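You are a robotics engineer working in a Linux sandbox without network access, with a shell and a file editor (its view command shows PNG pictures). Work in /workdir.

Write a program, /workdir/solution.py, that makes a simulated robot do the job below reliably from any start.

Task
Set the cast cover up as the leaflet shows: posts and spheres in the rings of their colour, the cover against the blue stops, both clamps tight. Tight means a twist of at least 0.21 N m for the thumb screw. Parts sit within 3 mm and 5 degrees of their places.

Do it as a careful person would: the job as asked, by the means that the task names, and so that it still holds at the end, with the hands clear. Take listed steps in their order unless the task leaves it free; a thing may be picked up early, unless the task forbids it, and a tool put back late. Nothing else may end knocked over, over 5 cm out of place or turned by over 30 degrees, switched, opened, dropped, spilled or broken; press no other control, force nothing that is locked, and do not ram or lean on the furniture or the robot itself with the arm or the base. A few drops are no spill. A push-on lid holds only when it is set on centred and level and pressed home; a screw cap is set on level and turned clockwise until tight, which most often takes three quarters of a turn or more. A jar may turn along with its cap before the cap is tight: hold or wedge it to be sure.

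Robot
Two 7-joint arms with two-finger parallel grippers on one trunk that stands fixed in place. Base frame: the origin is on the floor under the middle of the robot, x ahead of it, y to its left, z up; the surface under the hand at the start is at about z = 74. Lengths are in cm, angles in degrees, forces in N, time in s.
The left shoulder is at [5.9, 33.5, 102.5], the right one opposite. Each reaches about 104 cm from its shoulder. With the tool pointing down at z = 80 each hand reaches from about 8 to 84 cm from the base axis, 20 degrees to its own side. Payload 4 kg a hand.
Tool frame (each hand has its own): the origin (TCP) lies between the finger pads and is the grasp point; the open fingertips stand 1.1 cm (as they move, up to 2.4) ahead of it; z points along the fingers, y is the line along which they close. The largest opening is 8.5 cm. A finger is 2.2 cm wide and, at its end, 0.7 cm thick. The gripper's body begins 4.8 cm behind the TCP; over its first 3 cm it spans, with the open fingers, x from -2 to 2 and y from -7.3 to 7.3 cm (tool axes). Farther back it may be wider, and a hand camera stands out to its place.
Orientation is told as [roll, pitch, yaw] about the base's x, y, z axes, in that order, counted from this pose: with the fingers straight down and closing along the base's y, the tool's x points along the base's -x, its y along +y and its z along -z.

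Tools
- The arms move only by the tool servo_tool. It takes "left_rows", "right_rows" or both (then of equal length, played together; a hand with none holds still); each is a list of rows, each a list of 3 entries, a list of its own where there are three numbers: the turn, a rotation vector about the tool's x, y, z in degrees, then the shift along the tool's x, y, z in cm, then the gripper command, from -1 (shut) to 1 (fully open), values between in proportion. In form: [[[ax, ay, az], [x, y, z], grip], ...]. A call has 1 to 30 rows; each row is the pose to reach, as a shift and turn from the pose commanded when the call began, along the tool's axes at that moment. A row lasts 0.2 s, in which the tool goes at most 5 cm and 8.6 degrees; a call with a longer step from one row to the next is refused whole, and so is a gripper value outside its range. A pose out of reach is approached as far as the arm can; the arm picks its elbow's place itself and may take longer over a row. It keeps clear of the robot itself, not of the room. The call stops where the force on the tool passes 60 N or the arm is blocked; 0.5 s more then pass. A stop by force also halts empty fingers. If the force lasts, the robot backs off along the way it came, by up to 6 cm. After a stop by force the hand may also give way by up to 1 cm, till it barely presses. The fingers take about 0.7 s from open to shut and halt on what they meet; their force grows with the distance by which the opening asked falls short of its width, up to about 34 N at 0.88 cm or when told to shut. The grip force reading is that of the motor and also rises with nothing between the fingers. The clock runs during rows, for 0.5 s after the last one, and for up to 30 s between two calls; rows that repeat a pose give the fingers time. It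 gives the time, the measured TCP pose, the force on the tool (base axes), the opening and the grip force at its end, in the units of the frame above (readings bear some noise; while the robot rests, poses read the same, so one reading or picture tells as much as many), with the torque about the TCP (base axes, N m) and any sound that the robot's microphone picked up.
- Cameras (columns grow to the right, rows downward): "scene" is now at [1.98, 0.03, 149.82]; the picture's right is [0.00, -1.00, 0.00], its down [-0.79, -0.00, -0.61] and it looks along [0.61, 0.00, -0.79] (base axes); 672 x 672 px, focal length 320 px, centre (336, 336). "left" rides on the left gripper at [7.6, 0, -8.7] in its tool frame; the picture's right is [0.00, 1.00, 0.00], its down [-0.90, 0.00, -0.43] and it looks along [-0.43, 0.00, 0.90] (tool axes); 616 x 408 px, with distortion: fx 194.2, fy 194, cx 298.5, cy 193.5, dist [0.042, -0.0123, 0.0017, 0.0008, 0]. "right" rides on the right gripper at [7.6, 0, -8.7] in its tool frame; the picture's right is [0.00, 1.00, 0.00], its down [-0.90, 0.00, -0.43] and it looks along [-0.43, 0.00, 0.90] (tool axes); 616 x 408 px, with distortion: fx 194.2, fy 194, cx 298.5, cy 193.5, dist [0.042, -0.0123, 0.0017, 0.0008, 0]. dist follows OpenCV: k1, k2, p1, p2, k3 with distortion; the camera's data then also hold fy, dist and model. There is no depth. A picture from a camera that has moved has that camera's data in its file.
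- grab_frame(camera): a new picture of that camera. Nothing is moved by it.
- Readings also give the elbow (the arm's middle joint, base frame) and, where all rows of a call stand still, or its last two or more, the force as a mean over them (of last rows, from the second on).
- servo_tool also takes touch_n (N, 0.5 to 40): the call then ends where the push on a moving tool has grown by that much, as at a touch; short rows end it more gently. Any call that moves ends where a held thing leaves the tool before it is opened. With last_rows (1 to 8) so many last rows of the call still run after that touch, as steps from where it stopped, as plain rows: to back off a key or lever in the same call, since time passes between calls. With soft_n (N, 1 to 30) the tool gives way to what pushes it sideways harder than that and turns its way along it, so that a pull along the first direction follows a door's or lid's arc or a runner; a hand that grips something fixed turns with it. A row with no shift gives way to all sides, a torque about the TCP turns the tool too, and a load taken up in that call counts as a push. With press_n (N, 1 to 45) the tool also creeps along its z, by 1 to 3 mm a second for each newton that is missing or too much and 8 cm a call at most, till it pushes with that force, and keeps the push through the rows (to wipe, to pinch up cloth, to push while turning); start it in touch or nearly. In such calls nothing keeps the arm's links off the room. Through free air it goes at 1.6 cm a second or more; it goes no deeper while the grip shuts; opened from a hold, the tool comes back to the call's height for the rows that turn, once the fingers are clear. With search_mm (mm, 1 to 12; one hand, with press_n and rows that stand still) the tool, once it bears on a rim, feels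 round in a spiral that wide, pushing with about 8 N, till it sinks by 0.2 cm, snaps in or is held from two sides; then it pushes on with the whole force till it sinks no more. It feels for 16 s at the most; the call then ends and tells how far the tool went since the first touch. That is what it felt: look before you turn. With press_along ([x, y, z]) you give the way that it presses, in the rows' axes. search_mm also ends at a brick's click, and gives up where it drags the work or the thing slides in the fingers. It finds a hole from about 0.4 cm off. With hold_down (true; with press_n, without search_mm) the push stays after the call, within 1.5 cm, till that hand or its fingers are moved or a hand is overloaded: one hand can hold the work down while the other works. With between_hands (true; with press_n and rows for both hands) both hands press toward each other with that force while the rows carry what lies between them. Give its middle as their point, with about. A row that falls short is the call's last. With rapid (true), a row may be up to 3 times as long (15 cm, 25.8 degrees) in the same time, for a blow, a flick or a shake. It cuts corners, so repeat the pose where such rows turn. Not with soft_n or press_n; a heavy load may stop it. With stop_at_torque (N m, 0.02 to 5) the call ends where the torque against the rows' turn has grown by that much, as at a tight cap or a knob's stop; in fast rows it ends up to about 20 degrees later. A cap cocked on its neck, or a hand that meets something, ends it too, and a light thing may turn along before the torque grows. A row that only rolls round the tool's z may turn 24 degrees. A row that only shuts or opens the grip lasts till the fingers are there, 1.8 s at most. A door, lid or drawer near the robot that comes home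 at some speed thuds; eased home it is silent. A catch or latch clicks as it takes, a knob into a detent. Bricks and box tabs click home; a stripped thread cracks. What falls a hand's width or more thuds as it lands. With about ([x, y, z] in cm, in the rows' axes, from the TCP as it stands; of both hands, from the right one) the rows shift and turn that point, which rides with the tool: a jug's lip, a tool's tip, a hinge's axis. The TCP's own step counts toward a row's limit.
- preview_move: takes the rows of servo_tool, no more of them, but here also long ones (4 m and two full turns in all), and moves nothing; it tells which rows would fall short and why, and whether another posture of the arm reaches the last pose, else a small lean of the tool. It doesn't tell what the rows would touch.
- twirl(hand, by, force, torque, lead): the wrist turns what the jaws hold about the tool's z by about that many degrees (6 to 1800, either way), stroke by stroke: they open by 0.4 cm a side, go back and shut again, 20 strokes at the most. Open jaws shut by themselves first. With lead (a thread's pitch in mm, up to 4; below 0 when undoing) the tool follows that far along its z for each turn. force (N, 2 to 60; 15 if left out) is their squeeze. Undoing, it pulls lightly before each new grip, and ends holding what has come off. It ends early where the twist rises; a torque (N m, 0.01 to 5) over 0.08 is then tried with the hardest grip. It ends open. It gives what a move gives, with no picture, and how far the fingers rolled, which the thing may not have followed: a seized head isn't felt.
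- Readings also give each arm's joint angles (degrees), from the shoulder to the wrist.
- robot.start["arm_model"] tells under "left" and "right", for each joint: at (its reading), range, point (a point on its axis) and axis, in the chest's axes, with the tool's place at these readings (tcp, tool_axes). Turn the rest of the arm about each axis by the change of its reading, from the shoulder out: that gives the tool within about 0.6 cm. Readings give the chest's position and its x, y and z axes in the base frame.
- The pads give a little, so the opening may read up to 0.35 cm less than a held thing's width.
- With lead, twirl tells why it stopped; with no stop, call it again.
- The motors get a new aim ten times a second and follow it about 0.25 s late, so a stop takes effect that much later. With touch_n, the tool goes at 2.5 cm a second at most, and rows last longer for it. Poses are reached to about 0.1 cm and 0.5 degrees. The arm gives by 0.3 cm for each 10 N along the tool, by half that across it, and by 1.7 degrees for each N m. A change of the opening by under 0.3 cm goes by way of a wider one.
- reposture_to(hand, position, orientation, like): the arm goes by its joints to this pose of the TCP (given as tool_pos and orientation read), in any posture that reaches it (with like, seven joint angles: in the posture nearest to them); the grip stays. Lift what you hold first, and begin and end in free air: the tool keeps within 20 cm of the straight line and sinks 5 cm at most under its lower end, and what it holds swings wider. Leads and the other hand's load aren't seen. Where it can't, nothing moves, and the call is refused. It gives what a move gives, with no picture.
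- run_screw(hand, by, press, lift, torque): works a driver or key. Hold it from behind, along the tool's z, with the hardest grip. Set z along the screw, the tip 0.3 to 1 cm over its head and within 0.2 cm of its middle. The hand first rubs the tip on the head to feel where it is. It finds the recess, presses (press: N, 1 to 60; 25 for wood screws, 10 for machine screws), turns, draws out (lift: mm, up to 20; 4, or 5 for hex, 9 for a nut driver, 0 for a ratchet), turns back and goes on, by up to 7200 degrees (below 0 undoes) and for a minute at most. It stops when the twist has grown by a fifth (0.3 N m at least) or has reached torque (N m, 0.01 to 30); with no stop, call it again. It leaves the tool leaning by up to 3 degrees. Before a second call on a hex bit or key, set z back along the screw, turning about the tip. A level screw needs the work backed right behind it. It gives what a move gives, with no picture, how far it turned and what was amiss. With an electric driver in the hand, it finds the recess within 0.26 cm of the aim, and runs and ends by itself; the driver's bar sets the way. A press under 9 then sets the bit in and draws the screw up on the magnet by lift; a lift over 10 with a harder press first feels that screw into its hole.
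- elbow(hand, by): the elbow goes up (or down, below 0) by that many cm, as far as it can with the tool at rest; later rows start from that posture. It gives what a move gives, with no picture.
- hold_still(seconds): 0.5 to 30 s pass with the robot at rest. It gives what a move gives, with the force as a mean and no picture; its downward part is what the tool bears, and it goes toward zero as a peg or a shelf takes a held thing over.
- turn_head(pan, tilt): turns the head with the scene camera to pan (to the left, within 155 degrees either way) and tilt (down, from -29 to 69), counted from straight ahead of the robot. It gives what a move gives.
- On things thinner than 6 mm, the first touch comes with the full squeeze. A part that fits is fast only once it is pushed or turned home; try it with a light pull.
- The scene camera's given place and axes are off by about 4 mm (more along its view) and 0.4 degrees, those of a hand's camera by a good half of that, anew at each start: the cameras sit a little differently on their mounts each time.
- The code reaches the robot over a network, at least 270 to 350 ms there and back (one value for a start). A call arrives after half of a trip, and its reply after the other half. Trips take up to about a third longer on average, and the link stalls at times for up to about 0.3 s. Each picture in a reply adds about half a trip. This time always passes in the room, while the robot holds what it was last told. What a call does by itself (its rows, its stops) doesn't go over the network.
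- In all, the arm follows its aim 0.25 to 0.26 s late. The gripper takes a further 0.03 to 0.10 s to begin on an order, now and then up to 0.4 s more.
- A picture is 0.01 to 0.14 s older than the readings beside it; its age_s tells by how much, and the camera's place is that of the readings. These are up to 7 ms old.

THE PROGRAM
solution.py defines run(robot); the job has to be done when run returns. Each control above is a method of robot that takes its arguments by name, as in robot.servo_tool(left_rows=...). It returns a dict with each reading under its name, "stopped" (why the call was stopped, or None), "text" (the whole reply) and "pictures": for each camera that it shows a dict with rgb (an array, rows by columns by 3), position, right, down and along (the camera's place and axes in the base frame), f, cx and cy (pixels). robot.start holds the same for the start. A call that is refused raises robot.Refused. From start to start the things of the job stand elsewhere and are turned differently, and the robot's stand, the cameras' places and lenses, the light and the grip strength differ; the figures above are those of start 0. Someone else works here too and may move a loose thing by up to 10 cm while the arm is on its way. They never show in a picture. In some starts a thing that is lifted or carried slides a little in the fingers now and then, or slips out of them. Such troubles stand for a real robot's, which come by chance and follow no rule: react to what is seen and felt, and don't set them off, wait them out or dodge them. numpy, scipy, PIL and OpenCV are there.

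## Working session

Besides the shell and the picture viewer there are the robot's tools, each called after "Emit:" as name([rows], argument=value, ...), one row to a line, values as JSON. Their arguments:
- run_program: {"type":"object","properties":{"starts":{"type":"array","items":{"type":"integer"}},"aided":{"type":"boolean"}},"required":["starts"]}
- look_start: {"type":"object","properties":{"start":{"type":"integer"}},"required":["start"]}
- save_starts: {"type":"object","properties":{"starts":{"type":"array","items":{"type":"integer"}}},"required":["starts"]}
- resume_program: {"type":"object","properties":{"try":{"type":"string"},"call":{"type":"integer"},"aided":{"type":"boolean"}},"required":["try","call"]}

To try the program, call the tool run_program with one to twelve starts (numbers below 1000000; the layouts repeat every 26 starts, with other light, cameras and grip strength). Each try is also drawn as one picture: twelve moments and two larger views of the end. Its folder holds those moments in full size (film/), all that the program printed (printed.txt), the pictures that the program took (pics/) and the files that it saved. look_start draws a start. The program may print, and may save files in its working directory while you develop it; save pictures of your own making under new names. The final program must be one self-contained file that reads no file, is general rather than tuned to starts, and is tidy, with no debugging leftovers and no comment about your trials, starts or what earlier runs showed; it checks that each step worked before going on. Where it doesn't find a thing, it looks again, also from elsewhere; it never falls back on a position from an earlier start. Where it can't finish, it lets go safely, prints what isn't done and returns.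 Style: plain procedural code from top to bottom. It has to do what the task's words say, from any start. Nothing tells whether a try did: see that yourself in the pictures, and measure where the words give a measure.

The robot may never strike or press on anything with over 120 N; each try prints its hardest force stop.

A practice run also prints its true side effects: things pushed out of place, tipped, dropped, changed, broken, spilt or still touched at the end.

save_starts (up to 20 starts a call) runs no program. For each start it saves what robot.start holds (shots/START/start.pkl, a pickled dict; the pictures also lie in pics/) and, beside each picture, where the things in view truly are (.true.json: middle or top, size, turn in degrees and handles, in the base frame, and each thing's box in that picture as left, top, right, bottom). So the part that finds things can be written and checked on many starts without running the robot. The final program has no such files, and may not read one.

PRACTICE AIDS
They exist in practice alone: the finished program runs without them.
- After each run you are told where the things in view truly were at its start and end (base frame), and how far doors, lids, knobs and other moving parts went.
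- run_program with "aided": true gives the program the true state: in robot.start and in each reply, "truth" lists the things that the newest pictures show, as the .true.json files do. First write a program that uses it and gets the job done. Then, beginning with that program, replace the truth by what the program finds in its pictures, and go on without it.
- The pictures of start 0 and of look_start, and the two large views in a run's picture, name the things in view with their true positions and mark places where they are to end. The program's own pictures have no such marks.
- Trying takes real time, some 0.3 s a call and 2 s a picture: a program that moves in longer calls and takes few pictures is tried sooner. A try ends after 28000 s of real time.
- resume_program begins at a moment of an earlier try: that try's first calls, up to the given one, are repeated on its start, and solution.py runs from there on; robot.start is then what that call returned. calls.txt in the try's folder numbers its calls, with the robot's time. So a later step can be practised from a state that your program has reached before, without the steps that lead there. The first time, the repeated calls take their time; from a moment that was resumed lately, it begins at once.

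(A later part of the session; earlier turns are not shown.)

```bash
cd /workdir; cat src/c3_find.py src/d_motion.py
```

```text
# ---------------------------------------------------------------- finding things

AT_REST = 1.2  # how much a pose in which a thing can rest is preferred to one that fits as well


def find_table_edges(views):
    """The table's corners in the plate's frame, from where the pictures show its colour."""
    grid = level_grid(np.arange(-40, 70, 0.5), np.arange(-90, 90, 0.5), -PLATE_THICKNESS)
    tan = 0
    for view in views:
        colours = sample(view['colour'], project(view, apply(S['plate'], grid)), 9)
        tan = tan + (likelihood(colours, MATERIAL['table']) > likelihood(colours, MATERIAL['print']) + 2)
    _, regions, sizes, _ = cv2.connectedComponentsWithStats(cv2.morphologyEx(np.uint8(tan > 0), cv2.MORPH_OPEN, np.ones((5, 5))))
    top = regions == 1 + sizes[1:, cv2.CC_STAT_AREA].argmax()
    xs, ys = grid[top.sum(1) > 30, 0, 0], grid[0, top.sum(0) > 30, 1]
    return np.array([[xs[0], ys[0]], [xs[-1], ys[-1]]])


def votes(backs, material, grid):
    """The mean evidence for the material at the grid's points, over the views that see them."""
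    total, seen = np.zeros((2, grid.shape[2], *grid.shape[:2]), np.float32)
    for back in backs:
        view = back['view']
        if 'height' not in back:
            back['height'] = np.float32(view['pose'][2, 3] + back['depth'] * view['slope'] + 99 * (back['materials'] == MATERIAL['robot']))
        weight = np.minimum(1, 35 / np.maximum(back['depth'], 1)) ** 2
        image = cv2.merge([evidence(back, np.s_[:, :], material) * weight, weight, back['height'] - 200])
        for k, start in enumerate(grid[0, 0]):
            steps = np.c_[grid[0, 1, k] - start, grid[1, 0, k] - start, start - view['pose'][:3, 3]]
            steps = view['lens'] @ view['pose'][:3, :3].T @ steps
            layer = cv2.warpPerspective(image, steps, grid.shape[1::-1], flags=cv2.WARP_INVERSE_MAP | cv2.INTER_NEAREST)
            ahead = steps[2, 0] * np.arange(grid.shape[1]) + (steps[2, 1] * np.arange(len(grid)) + steps[2, 2])[:, None]
            visible = (layer[..., 2] + 200 < start[2] + 0.3) & (ahead > 3)
            total[k] += layer[..., 0] * visible
            seen[k] += layer[..., 1] * visible
    return np.moveaxis(total / (seen + 0.5), 0, -1)


def table_grid(cell, heights):
    low, high = S['edges']
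    axes = np.arange(low[0] - 2, min(high[0], 50), cell), np.arange(low[1], high[1], cell), heights - PLATE_THICKNESS
    return apply(S['plate'], np.stack(np.meshgrid(*axes, indexing='ij'), -1))


def judged(thing, backs):
    thing['score'], area = score(thing, backs)
    thing['match'] = thing['score'] / (area + 1)
    thing['sunk'] = thing['kind'] in COUNTS and sunk(thing)
    thing['doubt'] = sum(kind == thing['kind'] and norm(spot - centre(thing)) < 1.5 for kind, spot in S['forgotten'])
    return thing


def find_flat(kind, backs):
    """Guesses at a thing that lies flat on the table, from the shape of its footprint."""
    height, material, xs, ys = {'leaflet': (0.5, 'white', (0, 1.5), (-21, 21)), 'cover': (0.6, 'cast', (-6.2, 6.2), (-6.8, 6.8)),
                                'post rack': (2, 'white', (-7.8, 7.8), (-7.8, 7.8)),
                                'sphere rack': (2, 'white', (-5.5, 5.5), (-7.8, 7.8)),
                                'strap rest': (1.2, 'white', (-5.5, 5.5), (-7.8, 7.8))}[kind]
    cell = 0.5
    grid = table_grid(cell, np.array([height]))
    image, grid = votes(backs, MATERIAL[material], grid)[..., 0], grid[:, :, 0]
    patch = level_grid(*[np.arange(-48, 49) * cell] * 2, 0)
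    yaws, responses = np.arange(-90, 90, 4), []
    for yaw in yaws:
        x, y, _ = np.moveaxis(apply(turn(-Z * yaw), patch), -1, 0)
        outside = np.max([xs[0] - x, x - xs[1] - 6 * (kind == 'leaflet'), ys[0] - y, y - ys[1]], axis=0)
        template = 1.0 * ((outside < 0) & (x < xs[1])) - ((outside > 0) & (outside < 2) & (x < xs[1] + 2))
        responses.append(cv2.filter2D(image, -1, template, borderType=cv2.BORDER_CONSTANT))
    responses, guesses = np.array(responses), []
    for _ in range(3):
        k, i, j = np.unravel_index(responses.argmax(), responses.shape)
        pose = shift(*grid[i, j, :2], S['table']) @ turn(Z * yaws[k] + turn_of(S['plate']))
        for yaw in {'cover': (0, 90, 180, 270), 'strap rest': (0, 180)}.get(kind, (0,)):
            guesses.append(judged(fit({'kind': kind, 'pose': pose @ turn(Z * yaw), 'freedom': FLAT}, backs, (9, 6, 4, 2, 2)), backs))
        responses[:, norm(grid - grid[i, j], axis=-1) < 7] = -np.inf
    return guesses


@cache
def spine(kind):
    """Points along a part's length, with their materials and weights; also the direction of that length."""
    axis = 0 if kind == 'strap' else 2
    points, materials, weights = [], [], []
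    for part in solids(kind):
        low, high = part['points'].min(0), part['points'].max(0)
        count = int(np.ceil((high - low)[axis] / 0.7 - 0.1)) if min(high - low) > 0.1 else 0
        for s in (np.arange(count) + 0.5) / count:
            points.append(np.where(np.arange(3) == axis, low + s * (high - low), (low + high) / 2))
            materials.append(MATERIAL['steel'] if part['material'] in SHINY else part['material'])
            weights.append((high - low)[1] * (high - low)[axis] / count)
    return np.array(points), materials, np.array(weights), np.eye(3)[axis]


def guess_part(kind, material, seed, grid, volumes, backs):
    """The best fit of the part among poses that put a piece of that material at the seed."""
    points, materials, weights, axis = spine(kind)
    headings = np.vstack([Z, -Z, [apply(turn(Z * a), X) for a in range(0, 360, 15)], directions(90)])
    anchors = points[np.array(materials) == material]
    lifts = np.array([-0.8, 0, 0.8])[:, None, None, None, None] * Z
    spots = seed + lifts + ((points - anchors[:, None]) @ axis)[:, None, :, None] * headings[:, None]
    steps = np.array([grid[1, 0, 0], grid[0, 1, 0], grid[0, 0, 1]]) - grid[0, 0, 0]
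    cells = np.round((spots - grid[0, 0, 0]) @ inv(steps)).astype(int).clip(0, np.array(grid.shape[:3]) - 1)
    merit = sum(w * volumes[m][tuple(np.moveaxis(cells[..., k, :], -1, 0))] for k, (m, w) in enumerate(zip(materials, weights)))
    merit -= (spots[..., 2] < S['table'] + 0.1) @ weights
    merit[..., :26] += 0.6
    guesses = []
    for _ in range(14):
        lift, anchor, k = np.unravel_index(merit.argmax(), merit.shape)
        merit[:, :, headings @ headings[k] > 0.93] = -np.inf
        attitudes = [turn(swing(Z, headings[k]))]
        if kind == 'strap':
            level = turn(Z * np.degrees(np.arctan2(headings[k][1], headings[k][0])))
            attitudes = [level @ turn(-Y * np.degrees(np.arcsin(headings[k][2]))) @ turn(X * roll) for roll in (0, 90)]
        for attitude in attitudes:
            guess = {'kind': kind, 'pose': shift(seed + lifts[lift].ravel()) @ attitude @ shift(-anchors[anchor]), 'freedom': FREE}
            guesses.append(max((judged(other, backs) for other in [guess, *resting(guess, backs)]), key=merit_of))
    best = max((judged(fit(guess, backs), backs) for guess in sorted(guesses, key=merit_of)[-5:]), key=merit_of)
    return max(best, refit(best, backs), key=merit_of)


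def sunk(thing):
    """Whether the part's middle line runs inside the table or a fixture, other than in a hole."""
    line = apply(thing['pose'], spine(thing['kind'])[0])
    inside = line[line[:, 2] < surface(line) + 0.05]
    return len(inside) > 0 and cKDTree(np.array(seats(thing['kind']))[:, :2]).query(inside[:, :2])[0].max() > 0.5


def merit_of(thing):
    return thing['score'] * (0.1 + thing.get('support', 0)) * thing.get('credit', 1) / (1 + thing['sunk'] + 0.5 * thing['doubt'])


def surface(points):
    """The height of the table or of the fixture under each point."""
    eye = S['plate'][:3, 3] + 1e6 * Z
    rays = (points - eye) / 1e6
    tops = [eye[2] + cast(part, thing['pose'], eye, rays) * rays[..., 2]
            for thing in S['things'] if thing['kind'] in HOLES for part in solids(thing['kind']) if part['material'] != MATERIAL['print']]
    return np.maximum(np.max(tops, axis=0), S['table'])


def places(kind):
    return [S['plate'] @ place for place in PLACES[kind]]


def seats(kind):
    """The points at which a round part may sit in a hole."""
    holes = {**HOLES, 'standoff': [(0, 0, 2.5)] * (kind == 'button')}
    points = [apply(thing['pose'], hole) for thing in S['things'] for hole in holes.get(thing['kind'], [])]
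    return [np.r_[point[:2], S['table'] + 7.35] for point in points] if kind == 'screw' else points


def seated(kind, place):
    """A part at rest in its place or in a hole, with the freedom that is left to it there."""
    thing = {'kind': kind, 'pose': place, 'credit': AT_REST, 'freedom': FLAT if kind == 'cover' else 0.02 * FLAT}
    if kind in ('strap', 'screw'):
        pivot, turns = (np.zeros(3), [10 * Z]) if kind == 'strap' else (-SCREW_LENGTH * Z, [2 * X, 2 * Y])
        thing['freedom'] = np.array([np.r_[np.cross(np.radians(w), centre(thing) - apply(place, pivot)), w] for w in turns])
    if kind == 'screw':
        thing['freedom'] = np.r_[thing['freedom'], FREE[[2]], 0.05 * FREE[:2]]
    return thing


def lying(kind, pose):
    return {'kind': kind, 'pose': pose, 'freedom': FLAT, 'credit': AT_REST}


def resting(thing, backs):
    """The thing in each nearby pose in which it could be at rest."""
    kind, pose, middle = thing['kind'], thing['pose'], centre(thing)
    sight = backs[0]['view']['pose'][:3, 3] - middle
    up, tilt = pose[2, :3], np.radians(LYING_TILT.get(kind, 90))
    ups = {'cover': [Z], 'strap': [Z, -Z, Y, -Y, X, -X]}.get(kind, [Z, -Z, unit(np.r_[up[:2] + 1e-6, 0]) * np.sin(tilt) + Z * np.cos(tilt)])
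    found = []
    for side in (side for side in ups if side @ up > 0.5):
        level = shift(middle) @ turn(swing(pose[:3, :3] @ side, Z)) @ shift(-middle) @ pose
        lowest = corners({'kind': kind, 'pose': level})[:, 2].min()
        found.append(lying(kind, shift(sight / sight[2] * (surface(middle) - lowest)) @ level))
    if kind not in ROUND:
        found += [seated(kind, place) for place in places(kind) if norm(centre({'kind': kind, 'pose': place}) - middle) < 1.5]
    elif up[2] > 0.7:
        near = [seat for seat in seats(kind) if norm(seat - pose[:3, 3]) < 1.5]
        found += [seated(kind, shift(*seat[:2], (pose[2, 3] if kind == 'screw' else seat[2]))) for seat in near]
    return found


def refit(thing, backs):
    """The thing fitted anew to these views, either way round; a pose at rest gets the benefit of the doubt."""
    kind = thing['kind']
    middle = MODELS[kind][0]['points'].mean(0)
    flips = (0 * Y, Y, X, Z) if kind == 'strap' else (0 * Y, Y)
    poses = [thing['pose'] @ shift(middle) @ turn(180 * axis) @ shift(-middle) for axis in flips]
    loose = [fit({'kind': kind, 'pose': pose, 'freedom': FREE}, backs) for pose in poses]
    guesses = [guess for other in loose for guess in resting(other, backs)]
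    if kind == 'button':
        heads = [shift(apply(pose, middle)) for pose in (thing['pose'], loose[0]['pose'])]
        poses = [head @ turn(Y * angle) for head in heads for angle in (0, 180)]
        poses += [heads[1] @ turn(Z * yaw) @ turn(Y * 90) for yaw in range(0, 360, 45)]
        guesses += [guess for pose in poses for guess in resting({'kind': kind, 'pose': pose @ shift(-middle)}, backs)]
    guesses = [fit(guess, backs) for guess in guesses]
    return max((judged(guess, backs) for guess in loose + guesses), key=merit_of)


def nearest_views(backs, point, count=7):
    """The backdrops of the views that see the point from nearest."""
    seeing = []
    for back in backs:
        view = back['view']
        column, row = project(view, point).round().astype(int)
        height, width = back['depth'].shape
        if 0 <= column < width and 0 <= row < height and back['materials'][row, column] != MATERIAL['robot']:
            seeing.append(back)
    return sorted(seeing, key=lambda back: norm(back['view']['pose'][:3, 3] - point))[:count]


def missing(kind):
    return COUNTS.get(kind, 1) - sum(thing['kind'] == kind for thing in S['things'])


def forget(thing):
    """Takes a thing that wasn't where it seemed to be for missing; that spot is trusted less from now on."""
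    S['things'] = without(thing)
    S['forgotten'].append((thing['kind'], centre(thing)))


def convincing(thing):
    body = apply(thing['pose'], MODELS[thing['kind']][0]['points'].mean(0))
    match = 0.05 if thing.get('credit', 1) > 1 else 0.2
    support = max(0.12, 0.24 - 0.2 * thing['match'])
    return thing['match'] > match and thing['support'] > support and thing['outline'] > 20 and body[2] > surface(body) + 0.1


def find_parts(material, kinds, views):
    """Adds the missing parts of these kinds that the views show, starting from patches of the material."""
    material = MATERIAL[material]
    backs = [backdrop(view, S['things']) for view in views]
    grid = table_grid(0.5, np.arange(0.4, 11, 0.6))
    volumes = {m: votes(backs, m, grid) for m in {m for kind in kinds for m in spine(kind)[1]}}
    strength = gaussian_filter(volumes[material], 0.8, mode='nearest')
    guesses = []
    for _ in range(2 * sum(map(missing, kinds)) + 3):
        cell = np.unravel_index(strength.argmax(), strength.shape)
        if strength[cell] < 0.15:
            break
        seed, near = grid[cell], nearest_views(backs, grid[cell])
        strength[norm((grid - seed) * (1, 1, 0.5), axis=-1) < 1.6] = 0
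        if not near:
            continue
        found = [guess_part(kind, material, seed, grid, volumes, near) for kind in kinds]
        guesses += found
        best = max(found, key=merit_of)
        if convincing(best):
            for spot in apply(best['pose'], spine(best['kind'])[0]):
                strength[norm(grid - spot, axis=-1) < 1.5] = 0
    while guesses:
        best = max(guesses, key=merit_of)
        guesses = [guess for guess in guesses if guess is not best]
        if convincing(best) and missing(best['kind']):
            S['things'].append(best)
            backs = [backdrop(view, S['things']) for view in views]
            guesses = [judged(guess, nearest_views(backs, centre(guess))) for guess in guesses if gap(guess, best) > -0.3]


def find_seated(kind, views):
    """Tries every hole for a missing part that hardly stands out from the fixture."""
    for _ in range(missing(kind)):
        backs = [backdrop(view, S['things']) for view in views]
        guesses = [judged(seated(kind, shift(seat)), nearest_views(backs, seat)) for seat in seats(kind)]
        found = []
        for guess in sorted((guess for guess in guesses if guess['score']), key=lambda guess: guess['match'])[-4:]:
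            near = nearest_views(backs, guess['pose'][:3, 3])
            found += [judged(fit(guess, near), near), refit(guess, near)]
        found = [guess for guess in found if convincing(guess) and guess.get('credit', 1) > 1]
        if not found:
            break
        S['things'].append(max(found, key=merit_of))


def gap(part, thing):
    """How far the middle line of the part keeps from the thing's surface; negative inside it."""
    points = apply(inv(thing['pose']) @ part['pose'], spine(part['kind'])[0])
    return min((points @ p['planes'][:, :3].T + p['planes'][:, 3]).max(1).min() for p in MODELS[thing['kind']])


def find_missing(views):
    """Searches the views for every thing that is not known yet."""
    for kind in (*FIXTURES, 'cover'):
        if missing(kind):
            guesses = [guess for guess in find_flat(kind, [backdrop(view, S['things']) for view in views]) if convincing(guess)]
            S['things'] += sorted(guesses, key=merit_of)[-1:]
    for material, kinds in (('red', ('pillar', 'strap')), ('blue', ('post',)), ('gold', ('standoff',)), ('white', ('sphere',)),
                            ('black', ('screw',)), ('steel', ('sphere', 'screw', 'button'))):
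        for _ in range(2):
            wanted = [kind for kind in kinds if missing(kind)]
            if wanted:
                find_parts(material, wanted, views)
        if len(kinds) == 1 or material == 'steel':
            find_seated(kinds[-1], views)


# ---------------------------------------------------------------- moving

def call(name, **arguments):
    """The robot's reply; a refused call counts as a stopped one."""
    try:
        reply = getattr(S['robot'], name)(**arguments)
    except S['robot'].Refused as refusal:
        return {'stopped': 'refused', 'text': str(refusal)}
    if 'left_tool_pos' in reply:
        S['now'] = reply
    return reply


def tool(hand):
    roll, pitch, yaw = S['now'][hand + '_orientation']
    return shift(S['now'][hand + '_tool_pos']) @ turn(Z * yaw) @ turn(Y * pitch) @ turn(X * roll) @ turn(Y * 180)


def arm_shape(hand, poses):
    """Reach, wrist bend and wrist roll of the arm at these tool poses, with its elbow up and a little out."""
    shoulder = S['shoulder'][hand]
    wrist = poses[..., :3, 3] - WRIST * poses[..., :3, 2]
    reach = norm(wrist - shoulder, axis=-1, keepdims=True)
    line = (wrist - shoulder) / reach
    along = (UPPER_ARM ** 2 - FOREARM ** 2 + reach ** 2) / (2 * reach)
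    up = unit(Z - line * line[..., 2:])
    out = 0.9 * up + 0.43 * SIDE[hand] * np.cross(up, line)
    elbow = shoulder + along * line + out * np.sqrt(np.maximum(UPPER_ARM ** 2 - along ** 2, 0))
    f = np.einsum('...i,...ij->...j', unit(wrist - elbow), poses[..., :3, :3])
    return reach[..., 0], angle_of(f[..., 2]), np.degrees(np.arctan2(-f[..., 1], f[..., 0]))


def arm(hand, angles):
    """The tool's pose and the joints' places and axes at these joint angles."""
    model, pose = S['arms'][hand], shift(S['chest'])
    points, axes = [], []
    for point, axis, change in zip(np.array(model['point']), np.array(model['axis']), angles - model['at']):
        points.append(apply(pose, point))
        axes.append(pose[:3, :3] @ axis)
        pose = pose @ shift(point) @ turn(axis * change) @ shift(-point)
    return pose @ pose_from(model['tcp'], model['tool_axes']), np.array(points), np.array(axes)


def within_joints(hand, poses):
    """Whether the arm, turning its joints as little as it can, follows these poses within their ranges and with its elbow up."""
    angles, (low, high) = np.array(S['now'][hand + '_joint angles']), np.transpose(S['arms'][hand]['range'])
    pose, points, axes = arm(hand, angles)
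    for target in poses:
        slopes = np.c_[np.cross(axes, pose[:3, 3] - points) / 100, axes]
        error = np.r_[(target - pose)[:3, 3] / 100, np.radians(turn_of(target @ inv(pose)))]
        step = np.degrees(slopes @ np.linalg.solve(slopes.T @ slopes + 1e-5 * np.eye(6), error))
        angles = angles + step
        pose, points, axes = arm(hand, angles)
        if beyond(angles, low - 1, high + 1).any() or points[3, 2] < 100 or abs(step).max() > 40:
            return False
    return angles[5] > 5 and not beyond(angles, low + 4, high - 4).any()


def sweep(start, end, extra_roll=0, turning=(0, 1)):
    """Poses on the line from start to end; the tool turns over the given stretch of it."""
    lean = swing(start[:3, 2], end[:3, 2])
    roll = turn_of(inv(turn(lean) @ start) @ end)[2]
    roll -= extra_roll * np.sign(roll)
    path = np.array([turn(lean * s) @ start @ turn(Z * roll * s) for s in np.interp(np.linspace(0, 1, 41), turning, (0, 1))])
    path[:, :3, 3] = np.linspace(start[:3, 3], end[:3, 3], 41)
    return path


def to_rows(base, poses, hand):
    local = inv(base) @ np.asarray(poses)
    grip = float(np.clip(2 * S['opening'][hand] / FULL_OPENING - 1, -1, 1))
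    return [[w.tolist(), pose[:3, 3].tolist(), grip] for w, pose in zip(turn_of(local), local)]


def follow(paths, step=4.6, rest=0, **options):
    """Leads one hand or both through their lists of poses, in rows of at most that step."""
    times = {}
    for hand, path in paths.items():
        path = np.array([tool(hand), *path])
        moves = inv(path[:-1]) @ path[1:]
        lengths = np.maximum(norm(moves[:, :3, 3], axis=1) / step, norm(turn_of(moves), axis=1) / 8)
        times[hand] = path, moves, np.r_[0, np.cumsum(lengths + 1e-9)]
    count = max(1, int(np.ceil(max(t[-1] for _, _, t in times.values()))))
    stations = {}
    for hand, (path, moves, t) in times.items():
        places = np.interp(np.linspace(0, t[-1], count + 1), t, np.arange(len(t)))
        legs = np.minimum(places.astype(int), len(moves) - 1)
        stations[hand] = [path[i] @ shift(moves[i, :3, 3] * s) @ turn(turn_of(moves[i]) * s)
                          for i, s in zip(legs, places - legs)]
        stations[hand] += stations[hand][-1:] * rest
    first = 0
    while first < count + rest:
        last = min(first + 30, count + rest)
        while any(norm(turn_of(inv(p[first]) @ np.array(p[first:last + 1])), axis=1).max() > 172 for p in stations.values()):
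            last -= 1
        reply = call('servo_tool', **{hand + '_rows': to_rows(p[first], p[first + 1:last + 1], hand)
                                      for hand, p in stations.items()}, **options)
        if reply['stopped'] or 'out of reach' in reply['text']:
            break
        first = last
    return reply
```

```bash
cd /workdir; cat src/e_plan.py src/f_choose.py
```

```text
# ---------------------------------------------------------------- planning grasps

CELL = 0.1
MAP_CORNER, MAP_SHAPE = np.array([10, -85]), (1100, 1700)
TIGHT, EASY, BODY, TRAVEL = 0.2, 0.4, 0.6, 2.0  # sideways margins of the height maps
BACK_OFF = 9.0  # how far a hand stands back from a grasp to look at it


def end_to_end(low, high):
    return shift(0, 0, (low + high) / 2) @ turn(X * 90), high - low, -0.4, 0.4


def strap_holds(stations):
    return [(shift(x, 0, 0.6) @ turn(X * roll) @ turn(Z * yaw), width, -half, half) for x in stations for yaw in (0, 180)
            for roll, width, half in ((0, 2.0, 0.6), (180, 2.0, 0.6), (90, 1.2, 1.0), (-90, 1.2, 1.0))]


# Where the pads may hold a part: a frame whose y is the closing line, the width there, and a stretch of its z.
HOLDS = {
    'standoff': [(np.eye(4), 2.0, 0, 2.4)],
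    'button': [(np.eye(4), 1.6, 0, 1.0)],
    'post': [(np.eye(4), 2.0, 0, 4.7)],
    'pillar': [(np.eye(4), 2.0, 0, 4.4)],
    'sphere': [(np.eye(4), 2.5, 3.6, 4.5)],
    'screw': [(np.eye(4), 3.0, 0.75, 2.15)],
    'cover': [(shift(-0.8, -0.2, 0) @ turn(Z * yaw), 4.0, 2.2, 3.5) for yaw in range(0, 360, 15)],
    'strap': strap_holds((1, 2, 3.5, 5.5)),
}
# Poorer holds, for a part that lies too close to something for a usual one.
SPARE_HOLDS = {
    'standoff': [end_to_end(-1.3, 2.5)],
    'button': [end_to_end(-0.85, 1.25)],
    'post': [end_to_end(-1.3, 4.95)],
    'pillar': [end_to_end(-1.3, 5.2)],
    'sphere': [(np.eye(4), 1.6, 0, 1.0), end_to_end(-1.3, 5.3)],
    'screw': [(np.eye(4), 0.78, -4.5, -0.6)],
    'strap': strap_holds((-0.6, 7, 8)),
}
# How far a part goes into its place, and how much of that way it may fall once it is let go.
ENTRY = {'standoff': (1.3, 0.5), 'button': (0.85, 0.3), 'post': (1.3, 0.5), 'pillar': (1.3, 0.5), 'sphere': (1.3, 0.5),
         'strap': (0.8, 0.2), 'screw': (SCREW_LENGTH, 0.0), 'cover': (1.2, 0.0)}


def skin(pieces, spacing):
    """Points all over the surface of the pieces."""
    found = []
    for part in pieces:
        axes = [np.linspace(a, b, int(np.ceil((b - a) / spacing)) + 1) for a, b in zip(part['points'].min(0), part['points'].max(0))]
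        grid = np.stack(np.meshgrid(*axes), -1).reshape(-1, 3)
        outside = (grid @ part['planes'][:, :3].T + part['planes'][:, 3]).max(1)
        found += [part['points'], grid[(outside < 0.01) & (outside > -0.7 * spacing)]]
    return np.vstack(found)


@cache
def hand_skin(opening):
    """Points on the pads and points on the rest of the hand."""
    pieces = hand_pieces(opening)
    return skin(pieces[:4], 0.45), skin(pieces[4:], 1.2)


@cache
def part_skin(kind):
    return skin(solids(kind), 0.4)


def without(*things):
    return [other for other in S['things'] if not any(other is thing for thing in things)]


def terrain(things):
    """Height maps of the table with these things on it, one for each margin."""
    heights = np.full(MAP_SHAPE, S['table'], np.float32)
    for thing in things:
        for part in solids(thing['kind']):
            cells = (apply(thing['pose'], part['points'])[:, :2] - MAP_CORNER) / CELL
            low, high = np.floor(cells.min(0)).astype(int).clip(0), np.minimum(np.ceil(cells.max(0)).astype(int) + 1, MAP_SHAPE)
            grid = level_grid(*[corner + CELL * np.arange(a, b) for corner, a, b in zip(MAP_CORNER, low, high)], 0)
            eye = np.r_[thing['pose'][:2, 3], 1e5]
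            window = heights[low[0]:high[0], low[1]:high[1]]
            window[:] = np.maximum(window, 1e5 - cast(part, thing['pose'], eye, (grid - eye) / 1e5))
    disc = cv2.getStructuringElement(cv2.MORPH_ELLIPSE, (5, 5))
    maps = {}
    for margin in TIGHT, EASY, BODY:
        heights = maps[margin] = cv2.dilate(heights, disc)
    maps[TRAVEL] = cv2.dilate(heights, np.ones((25, 25)))
    return maps


def headroom(points, poses, heights):
    """For each pose, how far the lowest of the points that ride with it keeps above the map."""
    spots = poses[..., :3, :3] @ points.T + poses[..., :3, 3:]
    rows, columns = (((spots[..., i, :] - MAP_CORNER[i]) / CELL + 0.5).astype(int).clip(0, MAP_SHAPE[i] - 1) for i in (0, 1))
    return (spots[..., 2, :] - heights[rows, columns]).min(-1)


def strain(hand, poses):
    """A cost for how awkward these tool poses are for the arm; infinite where it is not to take them."""
    reach, bend, roll = arm_shape(hand, poses)
    lean = angle_of(-poses[..., 2, 2])
    cost = (beyond(reach, 38, 62) / 6) ** 2 + (beyond(bend, 40, 90) / 15) ** 2 + (beyond(roll, -90, 90) / 45) ** 2 + (lean / 60) ** 2
    for other, failed in S['failures']:
        cost = cost + 1.5 * (other == hand) * (angle_between(poses, failed) < 25) * (norm(poses[..., :3, 3] - failed[:3, 3], axis=-1) < 3)
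    return np.where(beyond(reach, 30, 69) + beyond(bend, 24, 108) + beyond(roll, -148, 148) + beyond(lean, 0, 66) > 0, np.inf, cost)


@cache
def grips(kind, spare):
    """Tool poses in the part's frame that hold it, their widths, and a cost for how poor each hold is."""
    found = []
    for frame, width, low, high in (SPARE_HOLDS if spare else HOLDS)[kind]:
        line = np.linspace(low, high, 20)[:, None] * Z
        across = {'cover': [0], 'strap': [-0.75, 0, 0.75]}.get(kind, np.arange(-6, 7) * 0.25)
        tips = np.array([(x, 0, z) for x in across for z in np.arange(low - 1.35, high + 0.5, 0.15)])
        leans = {'cover': (-10, 0, 10), 'strap': range(-60, 61, 10)}.get(kind, range(-150, 151, 10) if frame[2, 2] > 0.5 else [0])
        for lean in leans:
            attitude = pointing_down(0, lean)
            x, _, z = np.moveaxis((line - tips[:, None]) @ attitude[:3, :3], -1, 0)
            inside = np.clip(np.minimum(1.1 - abs(x), np.minimum(-z, 3.6 + z)) / 0.35, 0, 1)
            share = np.minimum(inside.mean(1) * max(1, (high - low) / 2.6), 1)
            x, z = ((inside * value).sum(1) / (inside.sum(1) + 1e-9) for value in (x, z))
            costs = 2.5 * spare + 4 * (1 - share) ** 2 + 0.6 * x ** 2 + 0.3 * (z + 1.2) ** 2 + 0.1 * abs(frame[0, 3] - 2) * (kind == 'strap')
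            skin_points = apply(inv(frame), part_skin(kind))
            good = (share > 0.22) & ((skin_points @ attitude[:3, 2]).min() - tips @ attitude[:3, 2] > -5.5)
            good &= (tips[:, 2] > low - 0.1) | (kind != 'cover')
            wider = skin_points[abs(skin_points[:, 1]) > width / 2 + 0.1]
            if spare and len(wider):
                x, _, z = np.moveaxis((wider - tips[:, None]) @ attitude[:3, :3], -1, 0)
                good &= ~((abs(x) < 1.35) & (z < 0.2)).any(1)
            found += [(frame @ shift(tip) @ attitude @ shift(-fingertip(width) * Z), width, cost) for tip, cost in zip(tips[good], costs[good])]
    return [np.array(column) for column in zip(*found)]


def spun(kind, pose):
    """The pose, and for a round part the same place with the part turned about its axis."""
    if kind not in ROUND:
        return pose[None]
    return np.array([pose @ turn(Z * angle) for angle in range(0, 360, 15)])


def squared(thing):
    """The thing's pose; for a round part, so turned about its axis that its y is level."""
    pose = thing['pose']
    return pose @ turn(Z * np.degrees(np.arctan2(pose[2, 1], pose[2, 0]))) if thing['kind'] in ROUND else pose


def rough_costs(hand, poses, widths, maps, slack):
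    """The arm's strain at each pose, where at least the corners of the fingertips are free."""
    costs = strain(hand, poses) + 2 * poses[..., 2, 1] ** 2
    for width in np.unique(widths):
        tips = np.array([(x, side * y, fingertip(width)) for x in (-1.1, 0, 1.1) for side in (-1, 1) for y in (width / 2, width / 2 + 1)])
        chosen = np.isfinite(costs) & (widths == width)
        costs[chosen] += np.where(headroom(tips, poses[chosen], maps[TIGHT]) + slack > 0.13, 0, np.inf)
    return costs


def best_stance(poses, costs, width, maps, slack):
    """The best of these tool poses at which the hand has room to close and open: cost, pose and opening."""
    best = np.inf, None, None
    for i in np.argsort(costs):
        if costs[i] >= best[0]:
            break
        way = np.array([poses[i] @ shift(-back * Z) for back in (0, 1.5, 4, BACK_OFF)])
        for gap, margin, penalty in (0.9, EASY, 0), (0.5, EASY, 0.3), (0.4, TIGHT, 1), (0.25, TIGHT, 2):
            pads, body = hand_skin(width + 2 * gap)
            room = min(headroom(hand_skin(width)[0], poses[i], maps[margin]), headroom(pads, way, maps[margin]).min())
            cost = costs[i] + penalty + 3 * beyond(room, 0.25, np.inf)
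            if room + slack > 0.13 and cost < best[0] and headroom(body, way, maps[BODY]).min() + slack > 0.4:
                best = cost, poses[i], width + 2 * gap
            if best[0] <= costs[i] + penalty:
                break
    return best


def slack_at(kind, goal):
    """How far above its goal a part may be let go."""
    return ENTRY[kind][1] if goal['hole'] else 0.4


def plan_move(hand, thing, goal, maps, spare, like=None):
    """The best way for the hand to take the thing and set it at the goal; its cost is infinite if there is none."""
    kind, slack = thing['kind'], slack_at(thing['kind'], goal)
    holds, widths, hold_costs = grips(kind, spare)
    picks, puts = (spun(kind, pose) @ holds[:, None] for pose in (squared(thing), goal['pose']))
    pick_costs = rough_costs(hand, picks, widths[:, None], maps, 0)
    if like is not None:
        pick_costs += np.minimum(angle_between(picks, like) / 30, 1)
    usable = np.flatnonzero(np.isfinite(pick_costs).any(1))
    put_costs = np.full_like(pick_costs, np.inf)
    put_costs[usable] = rough_costs(hand, puts[usable], widths[usable, None], maps, slack)
    bounds = hold_costs + pick_costs.min(1) + put_costs.min(1)
    best, order = {'cost': np.inf}, np.argsort(bounds)
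    for i in order[np.unique(np.geomspace(1, max(1, np.isfinite(bounds).sum()), 200).astype(int)) - 1]:
        if bounds[i] >= best['cost'] - 0.1:
            break
        pick_cost, pick, opening = best_stance(picks[i], pick_costs[i], widths[i], maps, 0)
        if pick is not None:
            put_cost, put, _ = best_stance(puts[i], put_costs[i], widths[i], maps, slack)
            if hold_costs[i] + pick_cost + put_cost < best['cost']:
                best = {'cost': hold_costs[i] + pick_cost + put_cost, 'hand': hand, 'thing': thing, 'goal': goal, 'spare': spare,
                        'pick': pick, 'opening': opening, 'width': widths[i], 'put': put}
    return best


def cost_of(plan):
    return plan['cost']


def best_move(thing, goals, maps):
    """The cheapest plan that takes the thing to one of the goals; the search ends at one that is good enough."""
    best = {'cost': np.inf}
    aside = centre(thing)[1] - S['plate'][1, 3]
    for spare, hand, goal in product((False, True), sorted(HANDS, key=lambda hand: -SIDE[hand] * aside), goals):
        in_reach = min(SIDE[hand] * aside, SIDE[hand] * (goal['pose'] - S['plate'])[1, 3]) > -22
        if in_reach and best['cost'] > (6 if spare else 3) and not (spare and thing['kind'] == 'cover'):
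            best = min(best, plan_move(hand, thing, goal, maps, spare), key=cost_of)
    return best


# ---------------------------------------------------------------- choosing the next move

def lies_at(thing, place):
    """Whether the thing is at this place, as closely as the job needs."""
    kind = thing['kind']
    error = inv(place) @ thing['pose']
    tilt = angle_of(error[2, 2])
    if kind == 'screw':
        tip = apply(error, -SCREW_LENGTH * Z)
        return norm(tip[:2]) < 0.6 and tilt < 9 and -0.4 < error[2, 3] < 1.35 and thing.get('faults', 0) < 2
    if kind in ROUND:
        return norm(error[:3, 3]) < 0.3 and tilt < 6
    return norm(error[:2, 3]) < 0.25 and abs(error[2, 3]) < 0.3 and norm(turn_of(error)) < 4.5


def placed(thing):
    """Whether the part is in one of its places; a clamp's parts are so only on top of what they clamp."""
    kind = thing['kind']
    beneath = {'strap': ['cover'], 'screw': ['cover', 'strap']}.get(kind, [])
    return kind in PLACES and any(lies_at(thing, place) for place in places(kind)) and not any(map(open_places, beneath))


def loose_parts():
    return [thing for thing in S['things'] if thing['kind'] in PLACES and not placed(thing)]


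def open_places(kind):
    return [place for place in places(kind) if not any(lies_at(thing, place) for thing in S['things'] if thing['kind'] == kind)]


def spacing(thing, other):
    """How far apart two things are, seen from above."""
    a, b = (apply(t['pose'], part_skin(t['kind']))[:, :2] for t in (thing, other))
    return cKDTree(a).query(b)[0].min()


def in_the_way(kind, place, margin=0.5):
    return [thing for thing in loose_parts() if spacing(thing, {'kind': kind, 'pose': place}) < margin]


def on_table(points):
    """Whether each point is safely inside the table's edges."""
    return ~beyond(apply(inv(S['plate']), points)[..., :2], S['edges'][0] + 2, S['edges'][1] - 2).any(-1)


def free_spots(maps, near):
    """A few roomy spots on the table, the better ones first."""
    grid = level_grid(*[corner + CELL * np.arange(0, count, 5) for corner, count in zip(MAP_CORNER, MAP_SHAPE)], S['table'])
    free = (maps[TIGHT][::5, ::5] < S['table'] + 0.1) & on_table(grid)
    room = cv2.distanceTransform(np.uint8(free), cv2.DIST_L2, 5) * 5 * CELL
    merit = np.minimum(room, 7.5) - 0.03 * norm(grid - near, axis=-1) - 0.2 * (beyond(grid[..., 0], 38, 62) + beyond(grid[..., 1], -45, 45))
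    spots = []
    for _ in range(8):
        cell = np.unravel_index(merit.argmax(), merit.shape)
        spots.append((grid[cell], room[cell]))
        merit[norm(grid - grid[cell], axis=-1) < 9] = -np.inf
    return spots


def parking(thing, maps, as_is):
    """Goals at which the thing may wait: empty holes if it stands upright, or else spots on the table, lying or as it is.

    A strap that is not face up is stood on end, from where the next move can lay it down face up.
    """
    kind, up, goals = thing['kind'], thing['pose'][2, :3], []
    if kind in ROUND and kind != 'screw' and up[2] > 0.9:
        holes = [seat for seat in seats(kind) if abs(seat[1] - S['plate'][1, 3]) > 15 and norm(seat - thing['pose'][:3, 3]) > 2]
        holes = [seat for seat in holes if headroom(np.zeros((1, 3)), shift(seat), maps[TRAVEL]) > -0.2]
        goals += [{'pose': shift(seat), 'hole': True} for seat in sorted(holes, key=lambda seat: norm(seat - centre(thing)))[:6]]
    tilts = [LYING_TILT.get(kind, 90)] if kind in ROUND else [-90, 90] if up[2] < 0.5 and abs(up[0]) < 0.7 else [0]
    for (spot, room), yaw, tilt in product(free_spots(maps, centre(thing)), (180, -135, 135, -90, 90, -45, 45, 0), tilts):
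        attitude = turn(Z * yaw) @ turn(turn_of(thing['pose']) if as_is else Y * tilt)
        points = corners({'kind': kind, 'pose': attitude})
        pose = shift(spot - np.r_[(points.min(0) + points.max(0))[:2] / 2, points[:, 2].min()]) @ attitude
        if room > 3 and headroom(part_skin(kind), pose, maps[BODY]) > -0.05 and norm(spot - centre(thing)) > 8 * as_is:
            goals.append({'pose': pose, 'hole': False, 'penalty': 0.5 * beyond(room, 6, np.inf)})
    return goals


def plan_parking(thing, goals=(), absent=(), as_is=False):
    """The best plan that parks the thing such that it can go on to one of the goals, or at least be picked up again."""
    maps = terrain(without(thing, *absent))
    best = {'cost': np.inf}
    for count, spot in enumerate(parking(thing, maps, as_is)):
        if best['cost'] < 4 + 0.15 * count:
            break
        first = best_move(thing, [spot], maps)
        cost = first['cost'] + spot.get('penalty', 0)
        if cost < best['cost']:
            cost += best_move({'kind': thing['kind'], 'pose': spot['pose']}, goals, maps)['cost'] if goals else 0
            if cost < best['cost']:
                best = dict(first, cost=cost)
    return best


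def plan_drag(thing):
    """The best way to slide a hemmed-in part toward the open, pressed under the shut fingertips."""
    maps, points = terrain(without(thing)), apply(thing['pose'], part_skin(thing['kind']))
    top = points[points[:, 2] > points[:, 2].max() - 0.1].mean(0)
    ways = [apply(turn(Z * heading), 2.5 * X) for heading in range(0, 360, 20)]
    attitudes = np.array([pointing_down(yaw, lean) @ shift(np.sign(lean), 0, -fingertip(0))
                          for yaw in range(0, 360, 15) for lean in range(-40, 41, 20)])
    best = {'cost': np.inf}
    for hand, way in product(HANDS, ways):
        if on_table(top + way) and headroom(points, np.array([shift(way / 2), shift(way)]), maps[TIGHT]).min() > -0.2:
            around = headroom(points, np.array([shift(way + other) for other in ways]), maps[TIGHT])
            crowding = np.mean(around < -0.2) + np.mean(~on_table(top + way + ways))
            poses = shift(top + 0.1 * way) @ attitudes
            free = headroom(np.vstack(hand_skin(0)), shift(way) @ poses, maps[EASY]) > 0.2
            cost, pose, _ = best_stance(poses, np.where(free, strain(hand, poses), np.inf), 0, maps, 0)
            if cost + 20 * crowding < best['cost']:
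                best = {'cost': cost + 20 * crowding, 'hand': hand, 'thing': thing, 'pick': pose, 'way': way}
    return best


def goals_for(thing):
    """The open places for the thing that nothing else blocks, the nearest first."""
    kind = thing['kind']
    free = [place for place in open_places(kind) if all(other is thing for other in in_the_way(kind, place))]
    return [{'pose': place, 'hole': True} for place in sorted(free, key=lambda place: norm(place[:3, 3] - centre(thing)))]


def next_plan(kind):
    """The next move toward setting the parts of this kind: first whatever is in the way, then a part itself."""
    later = list(PLACES)[list(PLACES).index('cover') + 1:]
    blockers = [thing for place in open_places('cover') for thing in in_the_way('cover', place, 1) if thing['kind'] in later]
    blockers += [thing for place in open_places(kind) for thing in in_the_way(kind, place) if thing['kind'] != kind]
    for thing in sorted(blockers, key=lambda thing: -corners(thing)[:, 2].max()):
        plan = plan_parking(thing, [{'pose': place, 'hole': True} for place in open_places(thing['kind'])])
        plan = plan if plan['cost'] < np.inf else plan_parking(thing)
        if plan['cost'] < np.inf:
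            return plan
    parts = [thing for thing in loose_parts() if thing['kind'] == kind]
    best = {'cost': np.inf}
    for thing in sorted(parts, key=lambda thing: -SIDE[S['hand']] * centre(thing)[1]):
        best = min(best, best_move(thing, goals_for(thing), terrain(without(thing))), key=cost_of)
        if best['cost'] < 3:
            return best
    if best['cost'] > 6 + S['idle']:
        best = min([best, *[plan_parking(thing, goals_for(thing)) for thing in parts]], key=cost_of)
    if best['cost'] < 10 + S['idle']:
        return best
    for thing in parts + blockers:
        for other in sorted(loose_parts(), key=lambda other: spacing(thing, other)):
            if other is not thing and spacing(thing, other) < 6 and plan_parking(thing, absent=[other])['cost'] < min(best['cost'], 99) - 4:
                plan = plan_parking(other)
                if plan['cost'] < np.inf:
                    return plan
    for as_is, thing in product((False, True), blockers + parts):
        best = best if best['cost'] < np.inf else plan_parking(thing, as_is=as_is)
    return best if best['cost'] < np.inf else min([best, *map(plan_drag, blockers + parts)], key=cost_of)
```

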